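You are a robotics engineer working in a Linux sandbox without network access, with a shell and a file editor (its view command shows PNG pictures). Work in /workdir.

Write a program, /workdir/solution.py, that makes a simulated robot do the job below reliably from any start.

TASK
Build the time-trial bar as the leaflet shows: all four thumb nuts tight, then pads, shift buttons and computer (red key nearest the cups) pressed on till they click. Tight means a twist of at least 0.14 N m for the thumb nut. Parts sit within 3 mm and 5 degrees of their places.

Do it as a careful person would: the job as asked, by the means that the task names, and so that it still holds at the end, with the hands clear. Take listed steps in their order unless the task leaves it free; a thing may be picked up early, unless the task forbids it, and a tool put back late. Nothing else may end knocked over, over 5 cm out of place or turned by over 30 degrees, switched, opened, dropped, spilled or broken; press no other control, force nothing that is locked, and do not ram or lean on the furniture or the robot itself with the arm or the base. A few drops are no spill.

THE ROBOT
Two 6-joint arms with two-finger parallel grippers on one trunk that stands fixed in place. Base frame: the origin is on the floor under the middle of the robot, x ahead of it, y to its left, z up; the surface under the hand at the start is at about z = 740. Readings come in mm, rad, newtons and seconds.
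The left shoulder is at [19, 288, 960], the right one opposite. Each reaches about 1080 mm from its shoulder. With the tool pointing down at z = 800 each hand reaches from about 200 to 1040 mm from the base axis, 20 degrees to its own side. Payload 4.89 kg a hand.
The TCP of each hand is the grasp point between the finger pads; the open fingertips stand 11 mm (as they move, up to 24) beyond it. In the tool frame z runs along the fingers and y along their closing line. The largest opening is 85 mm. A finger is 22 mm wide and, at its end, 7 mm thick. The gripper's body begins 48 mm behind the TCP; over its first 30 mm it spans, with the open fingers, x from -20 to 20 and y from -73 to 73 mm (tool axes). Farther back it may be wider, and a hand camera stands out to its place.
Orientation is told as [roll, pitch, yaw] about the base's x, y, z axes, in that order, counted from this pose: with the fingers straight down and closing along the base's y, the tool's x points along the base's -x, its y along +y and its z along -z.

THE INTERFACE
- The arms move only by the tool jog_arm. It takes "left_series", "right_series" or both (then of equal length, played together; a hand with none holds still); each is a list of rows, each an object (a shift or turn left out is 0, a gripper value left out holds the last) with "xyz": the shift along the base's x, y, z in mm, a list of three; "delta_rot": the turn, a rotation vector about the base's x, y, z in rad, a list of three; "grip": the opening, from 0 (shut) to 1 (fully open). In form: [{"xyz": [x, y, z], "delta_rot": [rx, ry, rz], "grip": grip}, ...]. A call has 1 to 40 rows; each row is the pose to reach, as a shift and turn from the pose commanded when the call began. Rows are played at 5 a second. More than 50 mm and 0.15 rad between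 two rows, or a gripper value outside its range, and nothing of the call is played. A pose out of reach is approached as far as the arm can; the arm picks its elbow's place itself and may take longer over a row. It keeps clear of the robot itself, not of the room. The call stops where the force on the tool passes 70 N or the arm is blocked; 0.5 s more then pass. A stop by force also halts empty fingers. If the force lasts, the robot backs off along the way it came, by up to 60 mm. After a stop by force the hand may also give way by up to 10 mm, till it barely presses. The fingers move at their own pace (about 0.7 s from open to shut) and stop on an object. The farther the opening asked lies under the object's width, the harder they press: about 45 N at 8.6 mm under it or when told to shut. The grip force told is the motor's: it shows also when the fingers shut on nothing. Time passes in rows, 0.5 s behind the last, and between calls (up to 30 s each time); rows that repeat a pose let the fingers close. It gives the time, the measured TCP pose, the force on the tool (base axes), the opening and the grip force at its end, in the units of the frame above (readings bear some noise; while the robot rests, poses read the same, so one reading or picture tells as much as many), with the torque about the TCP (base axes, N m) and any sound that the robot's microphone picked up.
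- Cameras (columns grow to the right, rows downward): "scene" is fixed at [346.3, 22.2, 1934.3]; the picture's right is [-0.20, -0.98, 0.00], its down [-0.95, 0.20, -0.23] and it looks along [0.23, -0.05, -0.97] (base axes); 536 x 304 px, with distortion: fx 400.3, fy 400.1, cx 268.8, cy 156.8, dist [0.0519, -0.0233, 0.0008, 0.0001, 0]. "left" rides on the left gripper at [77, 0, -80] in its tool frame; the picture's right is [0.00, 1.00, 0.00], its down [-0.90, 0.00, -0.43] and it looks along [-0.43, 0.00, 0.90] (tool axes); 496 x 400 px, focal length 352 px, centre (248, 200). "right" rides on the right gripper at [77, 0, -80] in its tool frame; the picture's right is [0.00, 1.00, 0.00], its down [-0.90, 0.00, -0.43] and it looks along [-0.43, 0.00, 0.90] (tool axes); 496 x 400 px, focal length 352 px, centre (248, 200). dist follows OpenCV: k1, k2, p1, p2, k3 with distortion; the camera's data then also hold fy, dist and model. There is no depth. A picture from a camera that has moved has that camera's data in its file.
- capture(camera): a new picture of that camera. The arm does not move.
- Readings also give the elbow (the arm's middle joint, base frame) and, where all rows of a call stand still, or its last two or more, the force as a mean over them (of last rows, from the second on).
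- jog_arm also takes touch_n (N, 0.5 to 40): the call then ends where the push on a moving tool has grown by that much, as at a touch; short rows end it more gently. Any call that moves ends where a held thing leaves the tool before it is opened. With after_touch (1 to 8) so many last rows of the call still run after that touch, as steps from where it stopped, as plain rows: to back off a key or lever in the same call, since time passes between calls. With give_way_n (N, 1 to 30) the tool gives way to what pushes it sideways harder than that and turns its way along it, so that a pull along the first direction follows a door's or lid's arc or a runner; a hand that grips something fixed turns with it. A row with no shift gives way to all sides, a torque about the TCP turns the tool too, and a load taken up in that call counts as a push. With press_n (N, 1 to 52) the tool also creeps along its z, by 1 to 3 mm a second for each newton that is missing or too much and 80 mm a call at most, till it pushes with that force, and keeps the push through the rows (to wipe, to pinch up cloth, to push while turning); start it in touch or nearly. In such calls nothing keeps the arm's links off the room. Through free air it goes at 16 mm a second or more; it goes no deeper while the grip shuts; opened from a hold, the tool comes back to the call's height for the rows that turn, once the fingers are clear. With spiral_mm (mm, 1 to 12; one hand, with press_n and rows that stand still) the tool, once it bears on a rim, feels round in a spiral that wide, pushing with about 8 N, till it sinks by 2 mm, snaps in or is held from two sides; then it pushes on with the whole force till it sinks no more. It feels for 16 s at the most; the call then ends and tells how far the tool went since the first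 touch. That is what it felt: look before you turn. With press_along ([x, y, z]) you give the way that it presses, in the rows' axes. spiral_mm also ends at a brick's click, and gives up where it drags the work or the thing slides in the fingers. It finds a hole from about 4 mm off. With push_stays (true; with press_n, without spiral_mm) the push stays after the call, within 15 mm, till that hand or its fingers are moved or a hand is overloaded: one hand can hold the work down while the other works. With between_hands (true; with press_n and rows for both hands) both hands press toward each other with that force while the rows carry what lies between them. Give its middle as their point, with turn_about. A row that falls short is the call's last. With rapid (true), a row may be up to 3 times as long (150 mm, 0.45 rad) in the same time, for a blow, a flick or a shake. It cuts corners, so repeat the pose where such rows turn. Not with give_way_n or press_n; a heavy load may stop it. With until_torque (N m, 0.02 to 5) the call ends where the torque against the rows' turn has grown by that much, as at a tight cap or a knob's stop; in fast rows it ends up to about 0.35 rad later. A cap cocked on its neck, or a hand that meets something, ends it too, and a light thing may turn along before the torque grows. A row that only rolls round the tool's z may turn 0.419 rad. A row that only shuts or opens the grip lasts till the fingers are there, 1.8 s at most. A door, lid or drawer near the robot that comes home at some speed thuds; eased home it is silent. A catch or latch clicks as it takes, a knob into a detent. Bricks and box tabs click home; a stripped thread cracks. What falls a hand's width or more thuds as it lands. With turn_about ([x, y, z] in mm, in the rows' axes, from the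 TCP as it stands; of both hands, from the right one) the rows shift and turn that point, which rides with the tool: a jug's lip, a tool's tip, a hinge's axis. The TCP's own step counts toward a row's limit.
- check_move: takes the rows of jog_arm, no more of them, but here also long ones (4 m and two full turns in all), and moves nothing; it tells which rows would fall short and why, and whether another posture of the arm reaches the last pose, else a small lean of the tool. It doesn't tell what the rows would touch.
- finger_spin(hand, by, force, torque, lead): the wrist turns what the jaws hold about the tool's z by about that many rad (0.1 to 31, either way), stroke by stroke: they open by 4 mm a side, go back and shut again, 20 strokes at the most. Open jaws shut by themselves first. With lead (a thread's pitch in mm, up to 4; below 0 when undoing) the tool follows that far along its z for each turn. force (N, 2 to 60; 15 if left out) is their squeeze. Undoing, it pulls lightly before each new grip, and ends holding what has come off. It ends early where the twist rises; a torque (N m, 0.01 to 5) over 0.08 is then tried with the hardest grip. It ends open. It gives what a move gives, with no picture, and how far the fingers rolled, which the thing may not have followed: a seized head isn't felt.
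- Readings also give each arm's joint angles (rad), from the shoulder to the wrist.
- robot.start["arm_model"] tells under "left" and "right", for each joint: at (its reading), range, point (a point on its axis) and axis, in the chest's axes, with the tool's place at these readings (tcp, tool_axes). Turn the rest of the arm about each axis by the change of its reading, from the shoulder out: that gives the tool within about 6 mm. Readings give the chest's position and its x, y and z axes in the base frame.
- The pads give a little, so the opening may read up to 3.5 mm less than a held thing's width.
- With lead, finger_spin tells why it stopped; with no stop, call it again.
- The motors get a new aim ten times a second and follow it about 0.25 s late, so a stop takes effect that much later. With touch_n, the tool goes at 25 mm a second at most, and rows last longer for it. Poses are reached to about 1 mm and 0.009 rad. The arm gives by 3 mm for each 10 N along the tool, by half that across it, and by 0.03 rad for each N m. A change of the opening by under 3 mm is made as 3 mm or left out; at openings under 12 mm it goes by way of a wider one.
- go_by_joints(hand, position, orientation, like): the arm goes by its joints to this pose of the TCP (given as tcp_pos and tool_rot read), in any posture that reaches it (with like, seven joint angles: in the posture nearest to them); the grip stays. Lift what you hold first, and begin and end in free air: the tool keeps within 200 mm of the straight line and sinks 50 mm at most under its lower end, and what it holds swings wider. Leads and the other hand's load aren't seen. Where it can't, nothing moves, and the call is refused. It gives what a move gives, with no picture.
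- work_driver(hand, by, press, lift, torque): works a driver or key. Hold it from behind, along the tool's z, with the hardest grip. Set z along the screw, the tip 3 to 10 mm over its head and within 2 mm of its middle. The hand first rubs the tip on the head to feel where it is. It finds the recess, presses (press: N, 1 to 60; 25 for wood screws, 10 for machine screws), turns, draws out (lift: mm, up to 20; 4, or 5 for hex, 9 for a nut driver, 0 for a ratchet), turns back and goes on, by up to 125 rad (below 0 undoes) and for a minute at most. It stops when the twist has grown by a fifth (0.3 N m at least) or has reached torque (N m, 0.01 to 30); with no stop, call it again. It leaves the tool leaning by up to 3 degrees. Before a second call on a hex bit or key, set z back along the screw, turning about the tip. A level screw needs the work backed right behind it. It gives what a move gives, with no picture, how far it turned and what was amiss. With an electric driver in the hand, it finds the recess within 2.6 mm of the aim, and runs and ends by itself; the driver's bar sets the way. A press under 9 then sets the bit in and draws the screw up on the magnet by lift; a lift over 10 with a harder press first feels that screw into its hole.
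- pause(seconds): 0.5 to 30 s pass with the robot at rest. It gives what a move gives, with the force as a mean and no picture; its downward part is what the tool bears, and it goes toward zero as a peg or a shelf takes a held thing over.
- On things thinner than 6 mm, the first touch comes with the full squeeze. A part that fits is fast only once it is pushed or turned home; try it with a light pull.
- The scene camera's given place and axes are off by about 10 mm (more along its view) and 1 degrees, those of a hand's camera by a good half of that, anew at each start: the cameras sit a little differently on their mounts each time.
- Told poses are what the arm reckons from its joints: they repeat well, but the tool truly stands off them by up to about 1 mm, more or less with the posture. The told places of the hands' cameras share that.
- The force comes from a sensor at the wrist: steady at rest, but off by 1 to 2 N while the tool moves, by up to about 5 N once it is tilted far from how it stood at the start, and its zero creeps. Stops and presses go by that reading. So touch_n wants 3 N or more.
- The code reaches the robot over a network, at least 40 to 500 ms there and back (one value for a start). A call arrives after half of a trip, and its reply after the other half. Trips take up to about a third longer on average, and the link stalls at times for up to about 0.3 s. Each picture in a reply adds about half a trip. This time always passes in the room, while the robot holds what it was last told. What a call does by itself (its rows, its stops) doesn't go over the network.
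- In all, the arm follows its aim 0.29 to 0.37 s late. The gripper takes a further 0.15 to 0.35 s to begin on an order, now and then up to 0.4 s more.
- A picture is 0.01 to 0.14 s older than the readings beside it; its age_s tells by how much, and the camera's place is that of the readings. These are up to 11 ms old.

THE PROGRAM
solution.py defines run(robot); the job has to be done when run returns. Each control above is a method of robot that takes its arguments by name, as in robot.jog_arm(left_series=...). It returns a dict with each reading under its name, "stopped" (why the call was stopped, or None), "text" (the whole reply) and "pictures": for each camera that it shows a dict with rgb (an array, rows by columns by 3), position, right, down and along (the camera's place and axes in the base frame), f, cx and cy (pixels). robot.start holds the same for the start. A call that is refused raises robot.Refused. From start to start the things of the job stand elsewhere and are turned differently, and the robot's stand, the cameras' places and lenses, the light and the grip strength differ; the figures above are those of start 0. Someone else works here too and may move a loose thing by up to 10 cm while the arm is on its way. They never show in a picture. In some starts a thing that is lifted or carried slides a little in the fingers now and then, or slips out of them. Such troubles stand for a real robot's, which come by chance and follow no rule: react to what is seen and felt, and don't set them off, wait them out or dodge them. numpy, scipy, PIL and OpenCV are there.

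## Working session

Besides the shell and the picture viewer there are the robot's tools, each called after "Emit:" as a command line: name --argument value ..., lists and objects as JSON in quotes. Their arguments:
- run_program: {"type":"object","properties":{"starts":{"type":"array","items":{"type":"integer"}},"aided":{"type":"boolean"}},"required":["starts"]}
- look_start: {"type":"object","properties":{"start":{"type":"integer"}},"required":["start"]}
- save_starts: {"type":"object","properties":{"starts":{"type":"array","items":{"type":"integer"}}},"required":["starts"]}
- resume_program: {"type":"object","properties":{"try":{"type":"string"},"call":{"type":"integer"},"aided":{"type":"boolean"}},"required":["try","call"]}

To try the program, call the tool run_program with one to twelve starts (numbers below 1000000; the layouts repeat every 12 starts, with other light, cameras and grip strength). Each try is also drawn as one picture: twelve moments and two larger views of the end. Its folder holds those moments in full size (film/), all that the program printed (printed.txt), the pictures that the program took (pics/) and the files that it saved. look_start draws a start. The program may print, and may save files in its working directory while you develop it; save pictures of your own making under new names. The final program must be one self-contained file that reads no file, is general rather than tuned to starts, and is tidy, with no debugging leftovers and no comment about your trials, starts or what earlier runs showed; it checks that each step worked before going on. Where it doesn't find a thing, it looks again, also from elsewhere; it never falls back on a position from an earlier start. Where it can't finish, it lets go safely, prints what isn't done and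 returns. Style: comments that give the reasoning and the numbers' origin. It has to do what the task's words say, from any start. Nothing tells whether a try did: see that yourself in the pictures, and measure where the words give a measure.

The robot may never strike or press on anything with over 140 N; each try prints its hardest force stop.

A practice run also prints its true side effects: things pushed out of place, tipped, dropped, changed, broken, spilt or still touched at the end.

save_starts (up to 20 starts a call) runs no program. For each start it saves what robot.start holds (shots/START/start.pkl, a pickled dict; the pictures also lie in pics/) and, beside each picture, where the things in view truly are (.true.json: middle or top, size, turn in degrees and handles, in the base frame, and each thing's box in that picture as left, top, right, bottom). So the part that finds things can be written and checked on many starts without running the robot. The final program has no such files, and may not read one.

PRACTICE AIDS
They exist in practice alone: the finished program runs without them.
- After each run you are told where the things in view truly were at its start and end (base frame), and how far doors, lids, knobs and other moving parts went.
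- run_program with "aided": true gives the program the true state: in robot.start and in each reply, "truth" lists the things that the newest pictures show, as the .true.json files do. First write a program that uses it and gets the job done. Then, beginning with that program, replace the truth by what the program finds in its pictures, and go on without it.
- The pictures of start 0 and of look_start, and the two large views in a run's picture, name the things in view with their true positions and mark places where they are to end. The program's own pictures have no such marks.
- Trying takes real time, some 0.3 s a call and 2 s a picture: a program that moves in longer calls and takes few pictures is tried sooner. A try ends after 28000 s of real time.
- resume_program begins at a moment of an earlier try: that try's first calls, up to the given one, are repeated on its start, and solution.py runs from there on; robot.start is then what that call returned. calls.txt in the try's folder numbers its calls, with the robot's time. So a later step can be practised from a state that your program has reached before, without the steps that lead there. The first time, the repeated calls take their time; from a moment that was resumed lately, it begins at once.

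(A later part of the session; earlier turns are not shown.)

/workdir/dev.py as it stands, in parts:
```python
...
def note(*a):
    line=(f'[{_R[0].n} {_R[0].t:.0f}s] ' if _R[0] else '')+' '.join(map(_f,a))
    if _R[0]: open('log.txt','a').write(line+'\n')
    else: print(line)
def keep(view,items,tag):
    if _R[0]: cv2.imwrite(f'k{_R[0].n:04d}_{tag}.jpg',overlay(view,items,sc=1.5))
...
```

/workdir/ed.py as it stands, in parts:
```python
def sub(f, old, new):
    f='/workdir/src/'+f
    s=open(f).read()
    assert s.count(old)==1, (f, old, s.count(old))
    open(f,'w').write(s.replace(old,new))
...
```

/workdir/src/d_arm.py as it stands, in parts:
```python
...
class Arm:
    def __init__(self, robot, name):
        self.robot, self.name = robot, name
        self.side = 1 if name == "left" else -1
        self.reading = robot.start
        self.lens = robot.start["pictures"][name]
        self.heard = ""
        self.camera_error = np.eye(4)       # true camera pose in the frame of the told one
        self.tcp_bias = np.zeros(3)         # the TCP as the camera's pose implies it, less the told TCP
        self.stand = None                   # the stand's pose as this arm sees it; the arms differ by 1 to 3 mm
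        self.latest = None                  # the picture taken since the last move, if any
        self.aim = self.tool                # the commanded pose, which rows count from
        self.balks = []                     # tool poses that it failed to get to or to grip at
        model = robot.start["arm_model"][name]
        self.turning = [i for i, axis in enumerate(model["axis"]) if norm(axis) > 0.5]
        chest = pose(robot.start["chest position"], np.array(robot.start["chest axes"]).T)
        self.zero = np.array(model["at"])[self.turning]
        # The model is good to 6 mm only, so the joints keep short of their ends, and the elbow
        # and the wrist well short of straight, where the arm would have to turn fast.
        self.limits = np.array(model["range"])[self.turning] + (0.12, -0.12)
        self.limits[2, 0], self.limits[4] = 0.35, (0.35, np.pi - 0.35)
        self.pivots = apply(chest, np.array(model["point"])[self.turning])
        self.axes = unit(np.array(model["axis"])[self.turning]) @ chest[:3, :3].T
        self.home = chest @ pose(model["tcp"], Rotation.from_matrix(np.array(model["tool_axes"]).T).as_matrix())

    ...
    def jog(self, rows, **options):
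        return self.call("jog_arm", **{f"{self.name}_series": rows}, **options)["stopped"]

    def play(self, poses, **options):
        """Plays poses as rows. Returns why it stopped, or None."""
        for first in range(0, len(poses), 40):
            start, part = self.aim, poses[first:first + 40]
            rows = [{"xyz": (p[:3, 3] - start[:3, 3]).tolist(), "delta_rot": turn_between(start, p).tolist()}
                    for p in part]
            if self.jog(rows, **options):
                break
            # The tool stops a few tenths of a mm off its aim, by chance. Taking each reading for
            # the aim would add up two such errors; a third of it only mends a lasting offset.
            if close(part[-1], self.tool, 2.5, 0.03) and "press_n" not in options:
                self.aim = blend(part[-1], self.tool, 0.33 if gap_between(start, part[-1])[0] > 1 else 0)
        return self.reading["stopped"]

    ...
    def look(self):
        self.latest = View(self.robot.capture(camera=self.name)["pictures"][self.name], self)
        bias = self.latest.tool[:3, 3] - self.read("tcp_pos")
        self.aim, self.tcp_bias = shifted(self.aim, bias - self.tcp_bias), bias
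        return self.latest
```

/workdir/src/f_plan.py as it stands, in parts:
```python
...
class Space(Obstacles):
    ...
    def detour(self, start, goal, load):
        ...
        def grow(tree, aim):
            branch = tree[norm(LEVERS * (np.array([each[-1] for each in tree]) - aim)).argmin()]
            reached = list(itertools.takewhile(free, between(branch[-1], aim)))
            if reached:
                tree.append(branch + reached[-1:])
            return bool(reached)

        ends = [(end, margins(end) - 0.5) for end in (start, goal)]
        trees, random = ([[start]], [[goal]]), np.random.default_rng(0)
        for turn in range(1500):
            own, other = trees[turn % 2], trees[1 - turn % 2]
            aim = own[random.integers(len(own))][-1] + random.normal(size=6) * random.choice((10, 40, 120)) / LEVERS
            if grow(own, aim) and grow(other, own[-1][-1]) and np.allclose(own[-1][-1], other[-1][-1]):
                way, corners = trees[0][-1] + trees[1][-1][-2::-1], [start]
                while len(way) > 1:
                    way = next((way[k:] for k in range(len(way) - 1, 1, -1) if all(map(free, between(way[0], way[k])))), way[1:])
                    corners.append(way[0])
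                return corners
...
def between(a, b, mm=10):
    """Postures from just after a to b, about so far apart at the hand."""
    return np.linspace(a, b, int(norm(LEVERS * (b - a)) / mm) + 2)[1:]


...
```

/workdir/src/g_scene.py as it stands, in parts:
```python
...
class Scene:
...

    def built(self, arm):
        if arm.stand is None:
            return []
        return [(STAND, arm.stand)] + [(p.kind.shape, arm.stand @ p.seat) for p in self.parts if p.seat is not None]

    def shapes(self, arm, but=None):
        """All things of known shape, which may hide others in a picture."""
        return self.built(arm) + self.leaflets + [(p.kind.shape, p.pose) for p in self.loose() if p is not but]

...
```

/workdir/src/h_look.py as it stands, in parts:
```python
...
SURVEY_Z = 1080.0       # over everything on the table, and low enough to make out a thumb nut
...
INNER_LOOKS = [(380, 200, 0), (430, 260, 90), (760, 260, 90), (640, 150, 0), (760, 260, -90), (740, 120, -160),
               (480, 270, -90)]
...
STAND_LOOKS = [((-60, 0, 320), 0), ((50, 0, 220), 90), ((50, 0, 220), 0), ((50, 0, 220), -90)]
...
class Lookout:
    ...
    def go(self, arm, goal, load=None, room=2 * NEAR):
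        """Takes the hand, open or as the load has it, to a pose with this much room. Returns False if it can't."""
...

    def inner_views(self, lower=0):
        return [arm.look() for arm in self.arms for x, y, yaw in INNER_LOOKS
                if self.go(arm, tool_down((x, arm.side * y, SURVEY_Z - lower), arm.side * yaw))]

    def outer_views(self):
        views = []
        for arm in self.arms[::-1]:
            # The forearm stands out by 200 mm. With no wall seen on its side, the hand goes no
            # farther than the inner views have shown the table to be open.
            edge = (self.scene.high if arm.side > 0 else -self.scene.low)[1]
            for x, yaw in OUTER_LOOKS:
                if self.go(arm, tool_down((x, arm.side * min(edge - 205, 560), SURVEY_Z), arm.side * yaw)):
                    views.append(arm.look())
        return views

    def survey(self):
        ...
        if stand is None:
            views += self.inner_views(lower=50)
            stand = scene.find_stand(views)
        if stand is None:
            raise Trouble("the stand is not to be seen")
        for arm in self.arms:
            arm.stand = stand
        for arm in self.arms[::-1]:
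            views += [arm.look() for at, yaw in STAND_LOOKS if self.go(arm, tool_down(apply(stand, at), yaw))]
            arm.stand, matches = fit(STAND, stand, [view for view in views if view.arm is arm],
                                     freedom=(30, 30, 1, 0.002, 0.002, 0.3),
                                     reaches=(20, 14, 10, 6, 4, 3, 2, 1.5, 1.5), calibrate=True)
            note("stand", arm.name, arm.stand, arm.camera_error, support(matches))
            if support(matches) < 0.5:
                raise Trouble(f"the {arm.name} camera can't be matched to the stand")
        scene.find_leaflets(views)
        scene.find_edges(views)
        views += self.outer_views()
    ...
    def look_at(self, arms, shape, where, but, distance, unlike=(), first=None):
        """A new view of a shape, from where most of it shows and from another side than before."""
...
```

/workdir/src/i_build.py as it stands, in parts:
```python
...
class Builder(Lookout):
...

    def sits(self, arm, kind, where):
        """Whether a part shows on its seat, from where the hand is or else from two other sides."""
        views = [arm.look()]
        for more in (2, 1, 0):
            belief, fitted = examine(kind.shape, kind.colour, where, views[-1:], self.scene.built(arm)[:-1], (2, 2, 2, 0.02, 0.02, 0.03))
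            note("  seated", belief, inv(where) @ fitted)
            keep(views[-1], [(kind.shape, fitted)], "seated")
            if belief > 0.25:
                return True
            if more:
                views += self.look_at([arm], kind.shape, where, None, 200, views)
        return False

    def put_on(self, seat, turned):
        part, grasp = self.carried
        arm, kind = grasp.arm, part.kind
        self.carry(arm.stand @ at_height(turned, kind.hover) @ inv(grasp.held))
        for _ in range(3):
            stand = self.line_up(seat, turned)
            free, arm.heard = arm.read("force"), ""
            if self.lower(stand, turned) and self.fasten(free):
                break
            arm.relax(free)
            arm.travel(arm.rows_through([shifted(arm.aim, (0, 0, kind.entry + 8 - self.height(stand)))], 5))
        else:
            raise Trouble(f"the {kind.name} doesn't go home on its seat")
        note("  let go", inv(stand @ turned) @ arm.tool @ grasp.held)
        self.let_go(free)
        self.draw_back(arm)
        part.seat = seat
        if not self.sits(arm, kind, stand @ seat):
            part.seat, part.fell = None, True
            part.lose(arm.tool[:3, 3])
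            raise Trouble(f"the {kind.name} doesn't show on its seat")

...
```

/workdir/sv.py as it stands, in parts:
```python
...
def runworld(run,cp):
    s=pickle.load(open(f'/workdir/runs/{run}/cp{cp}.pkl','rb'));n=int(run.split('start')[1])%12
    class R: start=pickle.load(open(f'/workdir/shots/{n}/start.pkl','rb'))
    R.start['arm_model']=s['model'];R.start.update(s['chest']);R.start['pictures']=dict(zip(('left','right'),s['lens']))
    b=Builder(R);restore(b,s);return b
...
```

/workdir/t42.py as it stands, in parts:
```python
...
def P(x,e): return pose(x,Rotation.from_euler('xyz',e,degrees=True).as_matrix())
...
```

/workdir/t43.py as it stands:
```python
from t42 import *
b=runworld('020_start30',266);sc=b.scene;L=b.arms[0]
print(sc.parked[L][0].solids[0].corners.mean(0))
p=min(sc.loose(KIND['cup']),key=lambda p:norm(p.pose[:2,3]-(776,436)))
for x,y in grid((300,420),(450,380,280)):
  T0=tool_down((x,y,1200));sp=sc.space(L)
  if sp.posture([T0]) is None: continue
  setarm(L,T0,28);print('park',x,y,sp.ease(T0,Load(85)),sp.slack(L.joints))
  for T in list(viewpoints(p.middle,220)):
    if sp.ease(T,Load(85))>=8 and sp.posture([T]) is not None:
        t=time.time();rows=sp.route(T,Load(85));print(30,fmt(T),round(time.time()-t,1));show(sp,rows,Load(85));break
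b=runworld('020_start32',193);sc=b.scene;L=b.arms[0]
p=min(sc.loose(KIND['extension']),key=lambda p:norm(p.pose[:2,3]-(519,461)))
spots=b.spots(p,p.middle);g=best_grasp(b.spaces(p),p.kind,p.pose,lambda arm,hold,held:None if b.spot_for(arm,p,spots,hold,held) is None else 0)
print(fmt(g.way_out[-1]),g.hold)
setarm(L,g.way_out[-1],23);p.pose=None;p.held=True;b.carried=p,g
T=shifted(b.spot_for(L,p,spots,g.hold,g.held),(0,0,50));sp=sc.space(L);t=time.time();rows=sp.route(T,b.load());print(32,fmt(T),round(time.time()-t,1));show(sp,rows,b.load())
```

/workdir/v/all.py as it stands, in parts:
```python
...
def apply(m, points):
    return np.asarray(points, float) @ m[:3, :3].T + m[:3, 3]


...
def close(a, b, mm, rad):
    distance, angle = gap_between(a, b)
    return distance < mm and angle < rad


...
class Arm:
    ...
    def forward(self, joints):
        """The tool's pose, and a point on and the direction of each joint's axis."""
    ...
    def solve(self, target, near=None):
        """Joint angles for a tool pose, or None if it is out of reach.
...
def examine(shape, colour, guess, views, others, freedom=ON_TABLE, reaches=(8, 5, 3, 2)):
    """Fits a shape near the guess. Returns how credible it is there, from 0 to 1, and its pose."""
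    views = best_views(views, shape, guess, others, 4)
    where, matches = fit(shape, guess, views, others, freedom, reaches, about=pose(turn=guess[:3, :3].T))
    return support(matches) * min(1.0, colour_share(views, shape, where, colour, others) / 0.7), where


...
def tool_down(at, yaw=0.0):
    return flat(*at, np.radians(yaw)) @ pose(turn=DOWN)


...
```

```bash
cd /workdir && for n in 27 31 45; do grep -B4 "didn't shut" runs/024_start$n/log.txt | cut -c1-200; echo; done; grep -B7 -A3 "not in the fingers" runs/024_start24/log.txt | cut -c1-200; echo; grep -B3 "blocked" runs/024_start29/log.txt | cut -c1-260 | head -9; echo; cat runs/024_start35/log.txt | cut -c1-200; tail -5 runs/024_start35/calls.txt; grep -h rss runs/024_*/log.txt | awk '{print $NF}' | sort -n | tail -3
```

```text
[136 434s] set aside cup [362.23  99.61 740.  ] [  0.     0.   179.83] 8 True
[139 467s]   inspect cup 0.99 [-0.19 -0.52  0.02] [-0.07  0.02 -0.07]
[139 467s]   take cup left hold[0.0, 39.0, 15.0] tilt 14.48 room 6.23 1
[144 477s]   gripped 0.00 33.2 [-0.1  0.4 -0.1] [-0.81  0.   -0.39] [ 0.21  0.16 -0.09]
[146 481s]   TROUBLE the fingers didn't shut on the cup [362.33  38.32 842.37] [165.27   0.11 179.89] 16.70 [-0.1 -0.5 -1.2]

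[96 230s]   rss 362
[100 243s]   inspect red riser 0.96 [-0.53  0.16  0.21] [0.01 0.03 0.02]
[100 243s]   take red riser right hold[0.0, 0.0, 10.0] tilt 0.07 room 7.62 1
[105 254s]   gripped 0.00 29.0 [0.1 0.  0. ] [ 0.05 -0.11  0.29] [ 0.05  0.09 -0.13]
[107 259s]   TROUBLE the fingers didn't shut on the red riser [ 499.77 -195.57  838.91] [-179.89   -0.11 -141.1 ] 41.90 [-0.2 -0.8 -0.7]

[92 202s]   set down [452.83  70.04 739.93] [-0.11 -0.18  0.  ]
[97 211s]   inspect red riser 0.97 [ 0.21 -0.64  0.42] [ 0.    0.06 -0.  ]
[97 211s]   take red riser left hold[0.0, 0.0, 10.0] tilt 0.06 room 7.62 1
[102 222s]   gripped 0.00 36.1 [-0.4  0.3 -0.1] [-0.25  0.08 -0.12] [ 0.   -0.06  0.11]
[104 226s]   TROUBLE the fingers didn't shut on the red riser [453.31  69.47 838.31] [180.     0.   179.89] 42.40 [-0.1  0.3  0. ]

[89 206s]   gripped 28.10 59.6 [-0.1 -0.4  0.9] [-0.73  0.17 -0.06] [ 0.08 -0.16  0.38]
[90 208s]   TROUBLE the right arm was stopped: stopped in row 5 (right hand): the held thing left the tool; the commanded pose is  [ 789.28 -477.97  803.04] [-179.89    0.11  176.39] 0.00 [-0.2 -0.1  
[91 208s]   DROPPED red riser [ 139.07 -442.8    62.62] [-179.91    0.06  176.55]
[97 219s]   found red riser 0.77 [ 794.73 -471.98  739.67] [ -0.01  -0.02 153.15]
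[99 225s]   inspect red riser 0.97 [-0.02 -0.12  0.21] [ 0.   -0.03 -0.03]
[99 225s]   take red riser right hold[0.0, 0.0, 10.0] tilt 0.03 room 7.62 1
[104 235s]   gripped 28.10 59.2 [-0.2  0.2  0.4] [-0.49 -0.12 -0.26] [0.01 0.26 0.22]
[105 237s]   TROUBLE the red riser is not in the fingers as it should be [ 794.8  -471.93  802.71] [180.    -0.29 152.9 ] 20.80 [-0.2  0.4  0. ]
[106 238s]   DROPPED red riser [ 144.59 -436.76   62.38] [180.    -0.35 152.94]
[112 248s]   found red riser 0.72 [ 787.42 -470.22  739.99] [  0.04  -0.02 148.67]
[114 254s]   inspect red riser 0.97 [-0.16  0.01  0.01] [ 0.   -0.05  0.11]

[142 406s]   seated 0.00 [0. 0. 0.] [0. 0. 0.]
[142 406s]   TROUBLE the red riser doesn't show on its seat [776.4  -89.97 921.2 ] [179.98   0.     0.18] 85.00 [ 0.2  0.4 -0.7]
[190 523s]   detour 4
[191 529s]   TROUBLE the left arm was stopped: stopped in row 23 (left hand): the arm was blocked (arm near the robot's body); the  [ 163.4   316.95 1291.23] [-176.5   -0.4  -94. ] 85.00 [-0.4 -0.4  0. ]
[227 603s]   detour 4
[249 686s]   TROUBLE no red riser is to be found [798.19  74.53 874.52] [-179.98   -0.13    0.08] 85.00 [-0.4  0.3  0.4]
[286 766s]   detour 4
[287 772s]   TROUBLE the left arm was stopped: stopped in row 22 (left hand): the arm was blocked (arm near the robot's body); the  [ 175.94  328.19 1286.81] [-176.68    0.17 -100.76] 85.00 [-0.2  0.8 -0.8]
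--

[39 60s] stand right [601.62 -35.97 739.92] [ 0.02 -0.09 -0.03] [-1.62 -0.03 -1.95] [-0.34  0.44  0.31] 0.92
[48 77s] stand left [597.89 -36.91 739.76] [0.   0.09 0.01] [-0.87 -2.51 -5.25] [ 0.23 -0.73 -0.49] 0.89
[56 98s]   detour 4
54 96.2 s jog_arm
55 96.2 s capture
56 98.2 s jog_arm
57 102.3 s jog_arm
58 105.2 s jog_arm
364
369
369
```

```bash
cd /workdir && for n in 27 31 45; do grep -A6 "didn't shut" runs/024_start$n/log.txt | grep -E "MOVED|found|inspect" | cut -c1-200; echo; done; for n in 24 25 27 29 30 31 32 38 40 45 46; do sed -n '/show on its seat/,$p' runs/024_start$n/log.txt | grep -E "found [a-z]|confirm" | grep -v TROUBLE | cut -c1-120 | head -4; done; grep -c detour runs/024_*/log.txt | tr '\n' ' '; grep -hE "SLID|MOVED" runs/024_*/log.txt | cut -c1-150
python - <<'EOF'
from t42 import *
b=runworld('020_start30',266);L=b.arms[0]
for T in (tool_down((300,280,1200)),tool_down((300,450,1200)),P((163.4,316.95,1291.23),(-176.5,-.4,-94)),P((175.94,328.19,1286.81),(-176.68,.17,-100.76)),tool_down((300,100,800))):
    q=L.solve(T);print(q,L.forward(q)[1][1:].round().tolist())
EOF
```

```text
[150 518s]   inspect cup 0.13 [-4.14  3.08 -0.32] [-0.    0.01  1.27]
[150 518s]   found cup 0.40 [304.48  83.71 739.29] [-0.12 -0.01 -0.49]
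[150 518s]   MOVED cup 0.89 [57.79 16.83 -0.94] [ -0.32   0.01 179.75]

[111 271s]   inspect red riser 0.00 [-2.97  0.57 -0.03] [ 0.    0.   -3.35]
[111 271s]   found red riser 0.39 [ 529.52 -119.78  741.1 ] [ 0.04 -0.   40.05]
[111 271s]   MOVED red riser 0.98 [70.52 40.32  0.95] [ 0.12 -0.03  1.29]
[114 283s]   inspect red riser 0.97 [-0.26  0.48 -0.7 ] [0.   0.08 0.07]

[108 234s]   inspect red riser 0.00 [-2.35  1.01 -0.  ] [ 0.   -0.   -0.49]
[108 234s]   found red riser 0.79 [426.45 121.56 740.44] [ -0.    -0.01 176.68]
[108 234s]   MOVED red riser 1.00 [-26.59  52.13   0.12] [ -0.01   0.03 176.69]
[111 241s]   inspect red riser 0.97 [ 0.1  -0.25  0.02] [ 0.01 -0.06 -0.15]

[176 450s]   found red riser 0.16 [ 731.93 -789.11  740.08] [  0.01   0.01 113.83]
[179 460s]   confirm red riser 0.01 [ 730.69 -784.97  739.98] [  0.03   0.   112.28]
[181 466s]   confirm red riser 0.00 [ 729.93 -786.75  739.61] [ -0.04  -0.09 111.83]
[238 612s]   found red riser 0.17 [ 735.35 -796.95  740.15] [ -0.01   0.01 112.09]
[284 575s]   found silver riser 0.18 [ 993.58 -513.91  739.75] [ 0.    0.   88.82]
[287 584s]   confirm silver riser 0.10 [ 991.42 -516.03  739.78] [ 0.    0.01 89.55]
[289 586s]   confirm silver riser 0.09 [ 991.52 -514.38  739.71] [ 0.01  0.01 89.78]
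[700 1472s]   found silver riser 0.18 [ 993.16 -515.76  739.65] [-0.01  0.   88.89]
runs/024_start24/log.txt:12 runs/024_start25/log.txt:15 runs/024_start27/log.txt:0 runs/024_start29/log.txt:17 runs/024_start30/log.txt:29 runs/024_start31/log.txt:1 runs/024_start32/log.txt:0 runs/024_start35/log.txt:1 runs/024_start38/log.txt:0 runs/024_start40/log.txt:0 runs/024_start45/log.txt:0 runs/024_start46/log.txt:0 [125 296s]   SLID 0.94 [ 0.08 -0.08  2.67] [-0.12  0.32 -0.06]
[150 518s]   MOVED cup 0.89 [57.79 16.83 -0.94] [ -0.32   0.01 179.75]
[74 186s]   SLID 0.97 [-0.25 -0.03  2.69] [-0.03 -0.02  0.01]
[111 271s]   MOVED red riser 0.98 [70.52 40.32  0.95] [ 0.12 -0.03  1.29]
[70 154s]   MOVED red riser 0.96 [ 74.94 -11.29   0.26] [0.14 0.09 0.07]
[108 234s]   MOVED red riser 1.00 [-26.59  52.13   0.12] [ -0.01   0.03 176.69]
[84 194s]   SLID 0.92 [0.43 0.   6.19] [-0.08 -0.01  0.03]
[ 0.02 -0.57  1.82  1.25  1.57  0.02] [[57.0, 282.0, 960.0], [-169.0, 418.0, 1318.0], [203.0, 409.0, 1442.0], [200.0, 282.0, 1442.0], [300.0, 280.0, 1342.0]]
[-0.71 -0.66  1.85  1.19  1.57 -0.71] [[150.0, 315.0, 960.0], [-134.0, 243.0, 1295.0], [141.0, 481.0, 1442.0], [224.0, 385.0, 1442.0], [300.0, 450.0, 1342.0]]
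[-0.69 -0.91  1.58  0.7   1.52  0.82] [[147.0, 313.0, 960.0], [-196.0, 202.0, 1220.0], [-9.0, 355.0, 1529.0], [72.0, 256.0, 1529.0], [155.0, 318.0, 1433.0]]
[-0.69 -0.9   1.6   0.74  1.53  0.7 ] [[147.0, 313.0, 960.0], [-192.0, 205.0, 1226.0], [4.0, 365.0, 1525.0], [85.0, 267.0, 1525.0], [168.0, 329.0, 1429.0]]
[0.59 0.18 2.42 2.6  1.57 0.59] [[-16.0, 305.0, 960.0], [119.0, 373.0, 1378.0], [287.0, 261.0, 1042.0], [217.0, 155.0, 1042.0], [300.0, 100.0, 942.0]]
```

```bash
cd /workdir && python - <<'EOF'
from ed import *
f='d_arm.py'
sub(f, '''        self.limits[2, 0], self.limits[4] = 0.35, (0.35, np.pi - 0.35)
''', '''        self.limits[2, 0], self.limits[4] = 0.35, (0.35, np.pi - 0.35)
        self.limits[1, 0] = -0.7            # leaning farther back, the upper arm comes near the trunk
''')
sub(f, '''            if self.jog(rows, **options):
                break
''', '''            if self.jog(rows, **options):
                break
            if first + 40 < len(poses) and not close(part[-1], self.tool, 4, 0.03):
                return "it fell short"
''')
f='g_scene.py'
sub(f, '''    def built(self, arm):
        if arm.stand is None:
            return []
        return [(STAND, arm.stand)] + [(p.kind.shape, arm.stand @ p.seat) for p in self.parts if p.seat is not None]
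''', '''    def built(self, arm, but=None):
        if arm.stand is None:
            return []
        return [(STAND, arm.stand)] + [(p.kind.shape, arm.stand @ p.seat) for p in self.parts if p.seat is not None and p is not but]
''')
sub(f, "return self.built(arm) + self.leaflets + [", "return self.built(arm, but) + self.leaflets + [")
f='i_build.py'
between(f, '    def sits(self', '    def put_on(self', '''    def sits(self, arm, part):
        """Whether a part shows on its seat, from where the hand is or else from two other sides."""
        kind, where, views = part.kind, arm.stand @ part.seat, []
        for _ in range(3):
            views += self.look_at([arm], kind.shape, where, part, 200, views) if views else [arm.look()]
            belief, fitted = examine(kind.shape, kind.colour, where, views[-1:], self.scene.built(arm, part), (2, 2, 2, 0.02, 0.02, 0.03))
            note("  seated", belief, inv(where) @ fitted)
            keep(views[-1], [(kind.shape, fitted)], "seated")
            if belief > 0.25:
                return True
        return False

''')
sub(f, "if not self.sits(arm, kind, stand @ seat):", "if not self.sits(arm, part):")
f='h_look.py'
sub(f, '''    def inner_views(self, lower=0):
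        return [arm.look() for arm in self.arms for x, y, yaw in INNER_LOOKS
                if self.go(arm, tool_down((x, arm.side * y, SURVEY_Z - lower), arm.side * yaw))]
''', '''    def look_from(self, arm, tool):
        """The view from this pose in a list, which is empty if the hand doesn't get there."""
        try:
            return [arm.look()] if self.go(arm, tool) else []
        except Trouble as trouble:
            print(f"Leaving out a view: {trouble}.")
            return []

    def inner_views(self, lower=0):
        return [view for arm in self.arms for x, y, yaw in INNER_LOOKS
                for view in self.look_from(arm, tool_down((x, arm.side * y, SURVEY_Z - lower), arm.side * yaw))]
''')
sub(f, '''                if self.go(arm, tool_down((x, arm.side * min(edge - 205, 560), SURVEY_Z), arm.side * yaw)):
                    views.append(arm.look())
''', '''                views += self.look_from(arm, tool_down((x, arm.side * min(edge - 205, 560), SURVEY_Z), arm.side * yaw))
''')
sub(f, '''            views += [arm.look() for at, yaw in STAND_LOOKS if self.go(arm, tool_down(apply(stand, at), yaw))]
''', '''            for at, yaw in STAND_LOOKS:
                views += self.look_from(arm, tool_down(apply(stand, at), yaw))
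''')
f='f_plan.py'
sub(f, "        trees, random = ([[start]], [[goal]]), np.random.default_rng(0)\n", "        trees, random = ([[start]], [[goal]]), self.arm.random\n")
sub('d_arm.py', '''        self.balks = []  ''', '''        self.random = np.random.default_rng(0)
        self.balks = []  ''')
EOF
grep -n "self.go(" src/*.py; python t43.py | grep -v park | head -8
```

```text
src/h_look.py:52:            if self.go(arm, tool_down((x, arm.side * y, 1200)), Load(arm.gap)):
src/h_look.py:64:            return [arm.look()] if self.go(arm, tool) else []
src/h_look.py:130:                if self.go(arm, tool):
src/i_build.py:189:        if not self.go(arm, outside, Load(opening), NEAR / 2):
src/i_build.py:236:        if not self.go(grasp.arm, goal, self.load(), NEAR / 2):
[ 299.83  359.56 1195.13]
  detour None
30 [720.54 380.61 832.05] [-180.   25. -135.] 2.0
   none
  detour 5
30 [720.54 380.61 832.05] [-180.   25. -135.] 0.8
   rows 93 ease [16. 16. 16. 16. 16. 16. 16. 16. 16. 16. 16. 16. 16. 16.] min slack 4.0 lean 43.0 maxstep [19.94  0.12]
30 [720.54 380.61 832.05] [-180.   25. -135.] 0.0
```

Emit:
run_program --starts '[29,30,31,35]'

```text
start 29: the program ran to its end; ended at 318 s after 118 calls; force stops 0; side effects: none; picture: runs/025_start29/film.png
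truly, at the start (base frame, mm): tall red riser middle [867.0, 447.0, 750.0], turned -139.0 degrees; tall red riser middle [536.0, -319.0, 750.0], turned -150.0 degrees; short silver riser middle [835.0, 93.0, 745.0], turned -12.0 degrees; short silver riser middle [1031.0, -415.0, 745.0], turned -21.0 degrees; blue bridge middle [880.0, -83.0, 746.0], turned 95.0 degrees; bar extension middle [650.0, 156.0, 782.0], turned 97.0 degrees; bar extension middle [819.0, -276.0, 782.0], turned -77.0 degrees; white arm cup middle [615.0, 287.0, 750.0], turned 69.0 degrees; white arm cup middle [582.0, -145.0, 750.0], turned 116.0 degrees; thumb nut middle [796.0, 318.0, 746.0], turned -84.0 degrees; thumb nut middle [652.0, 63.0, 746.0], turned -91.0 degrees; grey arm pad middle [897.0, 239.0, 750.0], turned 161.0 degrees; orange shift button middle [1083.0, 238.0, 752.0], turned -133.0 degrees; thumb nut middle [679.0, -3.0, 746.0], turned 92.0 degrees; thumb nut middle [664.0, -336.0, 746.0], turned -5.0 degrees; grey arm pad middle [812.0, -419.0, 750.0], turned -67.0 degrees
truly, at the end (base frame, mm): tall red riser middle [867.0, 447.0, 750.0], turned -139.0 degrees; tall red riser middle [750.0, 20.0, 830.0], turned -90.0 degrees; short silver riser middle [835.0, 93.0, 745.0], turned -12.0 degrees; short silver riser middle [984.0, -415.0, 745.0], turned -21.0 degrees; blue bridge middle [880.0, -83.0, 746.0], turned 95.0 degrees; bar extension middle [650.0, 156.0, 782.0], turned 97.0 degrees; bar extension middle [819.0, -276.0, 782.0], turned -77.0 degrees; white arm cup middle [615.0, 287.0, 750.0], turned 69.0 degrees; white arm cup middle [582.0, -145.0, 750.0], turned 116.0 degrees; thumb nut middle [796.0, 318.0, 746.0], turned -84.0 degrees; thumb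 nut middle [652.0, 63.0, 746.0], turned -91.0 degrees; grey arm pad middle [897.0, 239.0, 750.0], turned 161.0 degrees; orange shift button middle [1083.0, 238.0, 752.0], turned -133.0 degrees; thumb nut middle [679.0, -3.0, 746.0], turned 92.0 degrees; thumb nut middle [664.0, -336.0, 746.0], turned -5.0 degrees; grey arm pad middle [812.0, -419.0, 750.0], turned -67.0 degrees
Trying again: the left arm was stopped: it fell short.
Trying again: the left arm fell short.
Trying again: the left arm fell short.
Trying again: the left arm fell short.
Trying again: the left arm fell short.
Trying again: the left arm fell short.
Trying again: the left arm fell short.
Trying again: the left arm fell short.
Trying again: the left arm fell short.
Trying again: the left arm fell short.
Trying again: the left arm fell short.
Trying again: the left arm fell short.
Trying again: the left arm fell short.
Trying again: the left arm fell short.
Trying again: the left arm fell short.
Given up: the red riser could not be mounted.
Given up: the left arm fell short.
Not mounted: red riser, silver riser, silver riser, bridge, extension, extension, cup, cup, thumb nut, thumb nut, thumb nut, thumb nut, pad, pad, shift button, shift button, computer.

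start 30: the program ran to its end; ended at 4559 s after 1573 calls; force stops 0; side effects: pressed on workstation with the arm or base; picture: runs/025_start30/film.png
truly, at the start (base frame, mm): tall red riser middle [683.0, 335.0, 750.0], turned 82.0 degrees; tall red riser middle [713.0, -506.0, 750.0], turned -178.0 degrees; short silver riser middle [507.0, 147.0, 745.0], turned 37.0 degrees; short silver riser middle [515.0, -335.0, 745.0], turned -107.0 degrees; blue bridge middle [836.0, -98.0, 746.0], turned -90.0 degrees; bar extension middle [724.0, 140.0, 782.0], turned -67.0 degrees; bar extension middle [718.0, -273.0, 782.0], turned -102.0 degrees; white arm cup middle [775.0, 436.0, 750.0], turned 41.0 degrees; white arm cup middle [688.0, -389.0, 750.0], turned -8.0 degrees; thumb nut middle [629.0, -14.0, 746.0], turned -74.0 degrees; thumb nut middle [508.0, -24.0, 746.0], turned -51.0 degrees; grey arm pad middle [959.0, 274.0, 750.0], turned 9.0 degrees; orange shift button middle [792.0, 45.0, 752.0], turned -175.0 degrees; thumb nut middle [632.0, -175.0, 746.0], turned -162.0 degrees; thumb nut middle [485.0, -422.0, 746.0], turned -43.0 degrees; grey arm pad middle [796.0, -498.0, 750.0], turned 166.0 degrees
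truly, at the end (base frame, mm): tall red riser middle [700.0, -140.0, 830.0], turned 90.0 degrees; tall red riser middle [700.0, -30.0, 830.0], turned -90.0 degrees; short silver riser middle [700.0, -31.0, 845.0], turned 90.0 degrees; short silver riser middle [700.0, -140.0, 845.0], turned -90.0 degrees; blue bridge middle [733.0, -86.0, 856.0], turned -90.0 degrees; bar extension middle [764.0, -30.0, 900.0], turned -90.0 degrees; bar extension middle [764.0, -140.0, 900.0], turned -90.0 degrees; white arm cup middle [701.0, -141.0, 880.0], turned -90.0 degrees; white arm cup middle [700.0, -30.0, 880.0], turned -90.0 degrees; grey arm pad middle [700.0, -30.0, 884.0], turned 90.0 degrees; orange shift button middle [792.0, 45.0, 752.0], turned -175.0 degrees; thumb nut middle [722.0, -140.0, 880.0], turned -154.0 degrees; thumb nut middle [678.0, -140.0, 880.0], turned -34.0 degrees; grey arm pad middle [788.0, -395.0, 767.0], turned 114.0 degrees; orange shift button middle [881.0, -262.0, 752.0], turned -97.0 degrees; bike computer middle [874.0, -390.0, 749.0], turned -148.0 degrees
Trying again: the thumb nut has slid in the fingers.
Trying again: the right arm was stopped: stopped in row 6 (right hand): the held thing left the tool; the commanded pose is now the measured one.
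Trying again: the right arm was stopped: stopped in row 13 (right hand): the held thing left the tool; the commanded pose is now the measured one.
Trying again: no pad is to be found.
Trying again: no pad is to be found.
Trying again: no pad is to be found.
Trying again: no pad is to be found.
Leaving out a view: the left arm was stopped: stopped in row 30 (left hand): the arm was blocked (forearm on something outside); the commanded pose is now the measured one.
Leaving out a view: the left arm was stopped: stopped in row 4 (left hand): the arm was blocked (forearm on something outside); the commanded pose is now the measured one.
Leaving out a view: the left arm was stopped: stopped in row 5 (left hand): the arm was blocked (forearm on something outside); the commanded pose is now the measured one.
Leaving out a view: the left arm was stopped: stopped in row 4 (left hand): the arm was blocked (forearm on something outside); the commanded pose is now the measured one.
Trying again: no pad is to be found.
Trying again: no pad is to be found.
Trying again: no pad is to be found.
Trying again: no pad is to be found.
Trying again: no pad is to be found.
Trying again: no pad is to be found.
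Trying again: no pad is to be found.
Trying again: no pad is to be found.
Trying again: no pad is to be found.
Trying again: no pad is to be found.
Trying again: no pad is to be found.
Given up: the pad could not be mounted.
Not mounted: pad, shift button, shift button, computer.

start 31: the program ran to its end; ended at 1915 s after 620 calls; force stops 0; side effects: none; picture: runs/025_start31/film.png
truly, at the start (base frame, mm): tall red riser middle [486.0, 203.0, 750.0], turned -131.0 degrees; tall red riser middle [500.0, -195.0, 750.0], turned -51.0 degrees; short silver riser middle [853.0, 558.0, 745.0], turned -119.0 degrees; short silver riser middle [515.0, -322.0, 745.0], turned 12.0 degrees; blue bridge middle [783.0, 47.0, 746.0], turned -96.0 degrees; bar extension middle [764.0, 322.0, 782.0], turned -91.0 degrees; bar extension middle [722.0, -170.0, 782.0], turned -107.0 degrees; white arm cup middle [646.0, 525.0, 750.0], turned -19.0 degrees; white arm cup middle [455.0, -15.0, 750.0], turned 124.0 degrees; thumb nut middle [453.0, 355.0, 746.0], turned -28.0 degrees; thumb nut middle [635.0, 273.0, 746.0], turned 38.0 degrees; grey arm pad middle [858.0, 464.0, 750.0], turned -69.0 degrees; orange shift button middle [705.0, 179.0, 752.0], turned 154.0 degrees; thumb nut middle [599.0, 166.0, 746.0], turned -57.0 degrees; thumb nut middle [853.0, -62.0, 746.0], turned -105.0 degrees; grey arm pad middle [764.0, -284.0, 750.0], turned -97.0 degrees
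truly, at the end (base frame, mm): blue bridge middle [683.0, 65.0, 856.0], turned -90.0 degrees; bar extension middle [714.0, 120.0, 900.0], turned -90.0 degrees; bar extension middle [714.0, 10.0, 900.0], turned -90.0 degrees; white arm cup middle [650.0, 120.0, 880.0], turned -90.0 degrees; white arm cup middle [650.0, 10.0, 880.0], turned 90.0 degrees; grey arm pad middle [650.0, 120.0, 884.0], turned -90.0 degrees; orange shift button middle [822.0, 120.0, 949.0], turned 159.0 degrees; grey arm pad middle [650.0, 10.0, 884.0], turned -90.0 degrees; orange shift button middle [822.0, 10.0, 949.0], turned 74.0 degrees; bike computer middle [742.0, 65.0, 867.0], turned -90.0 degrees
Trying again: the left hand met something on its way in.
The bar is built.

start 35: the program ran to its end; ended at 348 s after 143 calls; force stops 0; side effects: none; picture: runs/025_start35/film.png
truly, at the start (base frame, mm): tall red riser middle [546.0, 392.0, 750.0], turned -103.0 degrees; tall red riser middle [477.0, -541.0, 750.0], turned 65.0 degrees; short silver riser middle [453.0, 477.0, 745.0], turned -142.0 degrees; short silver riser middle [752.0, -547.0, 745.0], turned -90.0 degrees; blue bridge middle [712.0, 75.0, 746.0], turned 24.0 degrees; bar extension middle [658.0, 225.0, 782.0], turned -93.0 degrees; bar extension middle [444.0, -158.0, 782.0], turned 73.0 degrees; white arm cup middle [609.0, 307.0, 750.0], turned -94.0 degrees; white arm cup middle [482.0, -383.0, 750.0], turned -155.0 degrees; thumb nut middle [541.0, 71.0, 746.0], turned -53.0 degrees; thumb nut middle [492.0, 171.0, 746.0], turned 42.0 degrees; grey arm pad middle [651.0, 438.0, 750.0], turned -30.0 degrees; orange shift button middle [795.0, 336.0, 752.0], turned -57.0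 degrees; thumb nut middle [532.0, -6.0, 746.0], turned -173.0 degrees; thumb nut middle [580.0, -259.0, 746.0], turned -119.0 degrees; grey arm pad middle [927.0, -403.0, 750.0], turned -140.0 degrees
truly, at the end (base frame, mm): tall red riser middle [553.0, 459.0, 750.0], turned -82.0 degrees; tall red riser middle [600.0, 19.0, 830.0], turned 90.0 degrees; short silver riser middle [453.0, 477.0, 745.0], turned -142.0 degrees; short silver riser middle [752.0, -547.0, 745.0], turned -90.0 degrees; blue bridge middle [712.0, 75.0, 746.0], turned 24.0 degrees; bar extension middle [658.0, 225.0, 782.0], turned -93.0 degrees; bar extension middle [444.0, -158.0, 782.0], turned 73.0 degrees; white arm cup middle [609.0, 307.0, 750.0], turned -94.0 degrees; white arm cup middle [482.0, -383.0, 750.0], turned -155.0 degrees; thumb nut middle [541.0, 71.0, 746.0], turned -53.0 degrees; thumb nut middle [492.0, 171.0, 746.0], turned 42.0 degrees; grey arm pad middle [651.0, 438.0, 750.0], turned -30.0 degrees; thumb nut middle [532.0, -6.0, 746.0], turned -173.0 degrees; thumb nut middle [580.0, -259.0, 746.0], turned -119.0 degrees; grey arm pad middle [927.0, -403.0, 750.0], turned -140.0 degrees; orange shift button middle [685.0, -157.0, 752.0], turned -177.0 degrees
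Trying again: the fingers didn't shut on the red riser.
Trying again: the right arm fell short.
Trying again: the right arm fell short.
Trying again: the right arm fell short.
Trying again: the right arm fell short.
Trying again: the right arm fell short.
Trying again: the right arm fell short.
Trying again: the right arm fell short.
Trying again: the right arm fell short.
Trying again: the right arm fell short.
Trying again: the right arm fell short.
Trying again: the right arm fell short.
Trying again: the right arm fell short.
Trying again: the right arm fell short.
Trying again: the right arm fell short.
Trying again: the right arm fell short.
Given up: the red riser could not be mounted.
Given up: the right arm fell short.
Not mounted: red riser, silver riser, silver riser, bridge, extension, extension, cup, cup, thumb nut, thumb nut, thumb nut, thumb nut, pad, pad, shift button, shift button, computer.
```

```bash
cd /workdir && for n in 29 35; do grep -B5 -A3 -m1 "fell short" runs/025_start$n/log.txt | cut -c1-220; tail -2 runs/025_start$n/log.txt | cut -c1-200; echo; done; grep -B4 -A14 -m1 "met something" runs/025_start31/log.txt | cut -c1-200; echo; grep -B6 -A14 "row 13" runs/025_start30/log.txt | cut -c1-220; grep -B4 -A6 "row 6 " runs/025_start30/log.txt | cut -c1-220; cat runs/025_start30/calls.txt | sed -n 1,3p; ls runs/025_start30 | grep -v "^k\|^cp"
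```

```text
[99 271s]   seated 0.96 [0.21 0.38 0.73] [-0.18  0.1  -0.17]
[99 271s] STEP red riser [  0. -55.  80.]
[99 271s]   rss 372
[100 274s] set aside red riser [867.68 445.77 740.09] [  0.01   0.   130.81] 9 True
[101 282s]   detour 4
[102 290s]   TROUBLE the left arm was stopped: it fell short [227.25 359.61 933.45] [-159.89  -21.89  150.78] 85.00 [-1.7 -0.4  0.4]
[103 292s]   TROUBLE the left arm fell short [227.35 359.71 934.65] [-159.89  -21.89  150.78] 85.00 [-1.4  0.   0.4]
[104 294s]   TROUBLE the left arm fell short [227.35 359.71 934.55] [-159.89  -21.89  150.78] 85.00 [-1.4  0.1  0.3]
[105 295s]   TROUBLE the left arm fell short [227.35 359.71 934.55] [-159.89  -21.89  150.78] 85.00 [-1.5  0.   0.5]
[115 312s]   TROUBLE the left arm fell short [227.35 359.71 934.55] [-159.89  -21.89  150.78] 85.00 [-1.3  0.1  0.4]
[116 314s]   TROUBLE the left arm fell short [227.35 359.71 934.55] [-159.89  -21.89  150.78] 85.00 [-1.5 -0.1  0.3]

[121 316s]   let go [-0.25  0.53 -0.15] [ 0.26 -0.05 -0.01]
[124 319s]   seated 0.99 [-0.13 -0.2   0.79] [ 0.24  0.71 -0.03]
[124 319s] STEP red riser [  0. -55.  80.]
[124 319s]   rss 382
[125 322s] set aside red riser [551.35 457.   740.  ] [ 0.08 -0.11  7.42] 9 True
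[127 328s]   TROUBLE the right arm fell short [459.22 383.96 876.52] [ 179.77   41.42 -173.7 ] 85.00 [-0.3 -0.7 -0.9]
[128 329s]   TROUBLE the right arm fell short [459.52 383.86 876.82] [ 179.66   41.42 -173.7 ] 85.00 [-0.2 -0.8 -0.8]
[129 330s]   TROUBLE the right arm fell short [459.52 383.86 876.82] [ 179.77   41.42 -173.7 ] 85.00 [-0.3 -0.6 -0.8]
[130 331s]   TROUBLE the right arm fell short [459.52 383.86 876.82] [ 179.77   41.42 -173.7 ] 85.00 [-0.2 -0.8 -1. ]
[140 341s]   TROUBLE the right arm fell short [459.52 383.86 876.82] [ 179.77   41.42 -173.7 ] 85.00 [-0.4 -0.8 -0.9]
[141 342s]   TROUBLE the right arm fell short [459.52 383.86 876.82] [ 179.77   41.42 -173.7 ] 85.00 [-0.1 -0.9 -0.7]

[422 1392s]   inspect thumb nut 0.99 [ 0.74  0.03 -0.7 ] [-0.    0.01 -4.01]
[422 1392s]   take thumb nut left hold[0, 0, 7] tilt 23.99 room 3.29 1
[430 1409s]   inspect thumb nut 1.00 [ 0.98 -0.19 -0.34] [ 0.    0.   -1.98]
[432 1413s]   inspect shift button 0.89 [ 0.09 -0.16  0.21] [-0.   -0.01 -5.64]
[432 1413s]   TROUBLE the left hand met something on its way in [513.59 339.69 833.39] [179.9   25.09 179.98] 85.00 [0.2 0.4 0.4]
[433 1416s] set aside thumb nut [601.46 165.19 739.42] [0.   0.   0.94] 3 True
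[435 1421s]   inspect thumb nut 0.95 [ 1.33 -1.27 -0.19] [0.   0.01 4.07]
[435 1421s]   take thumb nut left hold[0, 0, 7] tilt 47.99 room 4.93 1
[440 1432s]   gripped 19.50 48.2 [-0.6 -0.6  1.1] [-0.4   0.1   0.11] [ 0.23 -0.19 -0.05]
[444 1443s]   set down [502.77 160.02 739.04] [ 0.03 -0.1  -0.11]
[449 1455s]   inspect thumb nut 0.96 [-2.24  1.44 -0.65] [ 0.   -0.02  9.09]
[449 1455s]   take thumb nut left hold[0, 0, 7] tilt 0.02 room 7.59 1
[454 1465s]   gripped 20.10 48.1 [0.1 0.1 0.3] [0.18 0.01 0.42] [-0.11  0.3  -0.13]
[457 1471s]   held 1.00 [ 0.45  0.01 -0.03] [-0.01 -0.28  0.  ]
[457 1471s]   line up [ 0.74 -0.31 19.06] [-0.02 -0.68  0.06] stand [-0.07 -0.02 -0.04] [-0.01  0.12  0.12]
[459 1473s]   held 1.00 [ 0.36 -0.12 -0.03] [-0.01 -0.16  0.  ]
[459 1473s]   line up [0.21 0.24 0.62] [ 0.06 -0.09 -0.29] stand [0.05 0.25 0.03] [0.   0.14 0.13]
[460 1476s]   lowered 5.02 [0.  0.2 0.1] 
[461 1482s]   felt 4.91 [-0.3  0.1  0.8] stopped in row 3 (left hand): it sank and bears again, or is held from two sides; the commanded pose is now th 

[473 1723s]   TROUBLE the right arm was stopped: stopped in row 6 (right hand): the held thing left the tool; the commanded pose is  [ 788.29 -468.94  949.72] [-179.89    0.11 -108.72] 0.00 [-0.7 -0.9 -1.7]
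[474 1724s]   DROPPED pad [  90.02 -384.41  210.16] [-179.86   -0.05 -108.68]
[480 1735s]   found pad 0.45 [ 793.31 -494.72  739.33] [-0.04  0.06 73.27]
[482 1740s]   inspect pad 0.96 [ 0.1  -0.3  -0.25] [0.02 0.07 0.02]
[482 1740s]   take pad right hold[0.0, 0.0, 15.0] tilt 0.07 room 7.53 1
[487 1752s]   gripped 54.00 46.3 [ 0.4 -0.1  0.4] [-0.15 -0.23  0.53] [-0.02 -0.07  0.  ]
[489 1757s]   TROUBLE the right arm was stopped: stopped in row 13 (right hand): the held thing left the tool; the commanded pose is [ 739.89 -234.09  950.35] [-179.89    0.17 -147.8 ] 0.00 [-1. -1. -1.]
[490 1758s]   DROPPED pad [  41.42 -149.6   210.76] [-179.95    0.15 -147.75]
[516 1817s]   detour 5
[539 1873s]   detour 6
[547 1905s]   found pad 0.18 [ 706.94 -722.07  737.89] [ 0.05 -0.04 -0.02]
[550 1914s]   confirm pad 0.39 [ 708.64 -724.75  737.14] [ 0.09 -0.09 -0.05]
[552 1920s]   confirm pad 0.30 [ 709.45 -724.43  735.74] [-0.07 -0.05 -0.38]
[565 1957s] set aside pad [960.62 274.55 739.64] [-0.05 -0.03 99.45] 8 True
[567 1964s]   inspect pad 0.87 [ 0.36  0.31 -0.18] [ 0.02 -0.09 -0.42]
[567 1964s]   take pad left hold[25.0, 0.0, 12.0] tilt 0.10 room 7.53 1
[572 1975s]   gripped 54.00 46.2 [ 0.  -0.1  0.3] [ 0.12  0.23 -0.13] [ 0.14 -0.09  0.04]
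[576 1986s]   set down [790.31 280.25 760.85] [ -0.11  -0.15 179.89]
[581 1995s]   inspect pad 0.96 [-0.61  0.4   1.29] [-0.    0.04 -0.  ]
[581 1995s]   take pad left hold[0.0, 0.0, 15.0] tilt 0.04 room 7.53 1
[586 2007s]   gripped 54.00 45.7 [0.4 0.1 0.4] [-0.24 -0.35 -0.43] [ 0.   -0.07  0.17]
[462 1699s]   rss 360
[466 1708s]   inspect pad 0.94 [-1.01 -0.68  0.45] [ 0.01 -0.06 -0.27]
[466 1708s]   take pad right hold[0.0, 0.0, 15.0] tilt 0.07 room 7.53 1
[471 1719s]   gripped 54.00 46.3 [-0.2  0.   0.5] [0.76 0.13 0.42] [-0.1  -0.22 -0.05]
[473 1723s]   TROUBLE the right arm was stopped: stopped in row 6 (right hand): the held thing left the tool; the commanded pose is  [ 788.29 -468.94  949.72] [-179.89    0.11 -108.72] 0.00 [-0.7 -0.9 -1.7]
[474 1724s]   DROPPED pad [  90.02 -384.41  210.16] [-179.86   -0.05 -108.68]
[480 1735s]   found pad 0.45 [ 793.31 -494.72  739.33] [-0.04  0.06 73.27]
[482 1740s]   inspect pad 0.96 [ 0.1  -0.3  -0.25] [0.02 0.07 0.02]
[482 1740s]   take pad right hold[0.0, 0.0, 15.0] tilt 0.07 room 7.53 1
[487 1752s]   gripped 54.00 46.3 [ 0.4 -0.1  0.4] [-0.15 -0.23  0.53] [-0.02 -0.07  0.  ]
[489 1757s]   TROUBLE the right arm was stopped: stopped in row 13 (right hand): the held thing left the tool; the commanded pose is [ 739.89 -234.09  950.35] [-179.89    0.17 -147.8 ] 0.00 [-1. -1. -1.]
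1 2.9 s jog_arm
2 5.1 s jog_arm
3 7.3 s jog_arm
calls.txt
film
film.png
log.txt
pics
printed.txt
solution.py
```

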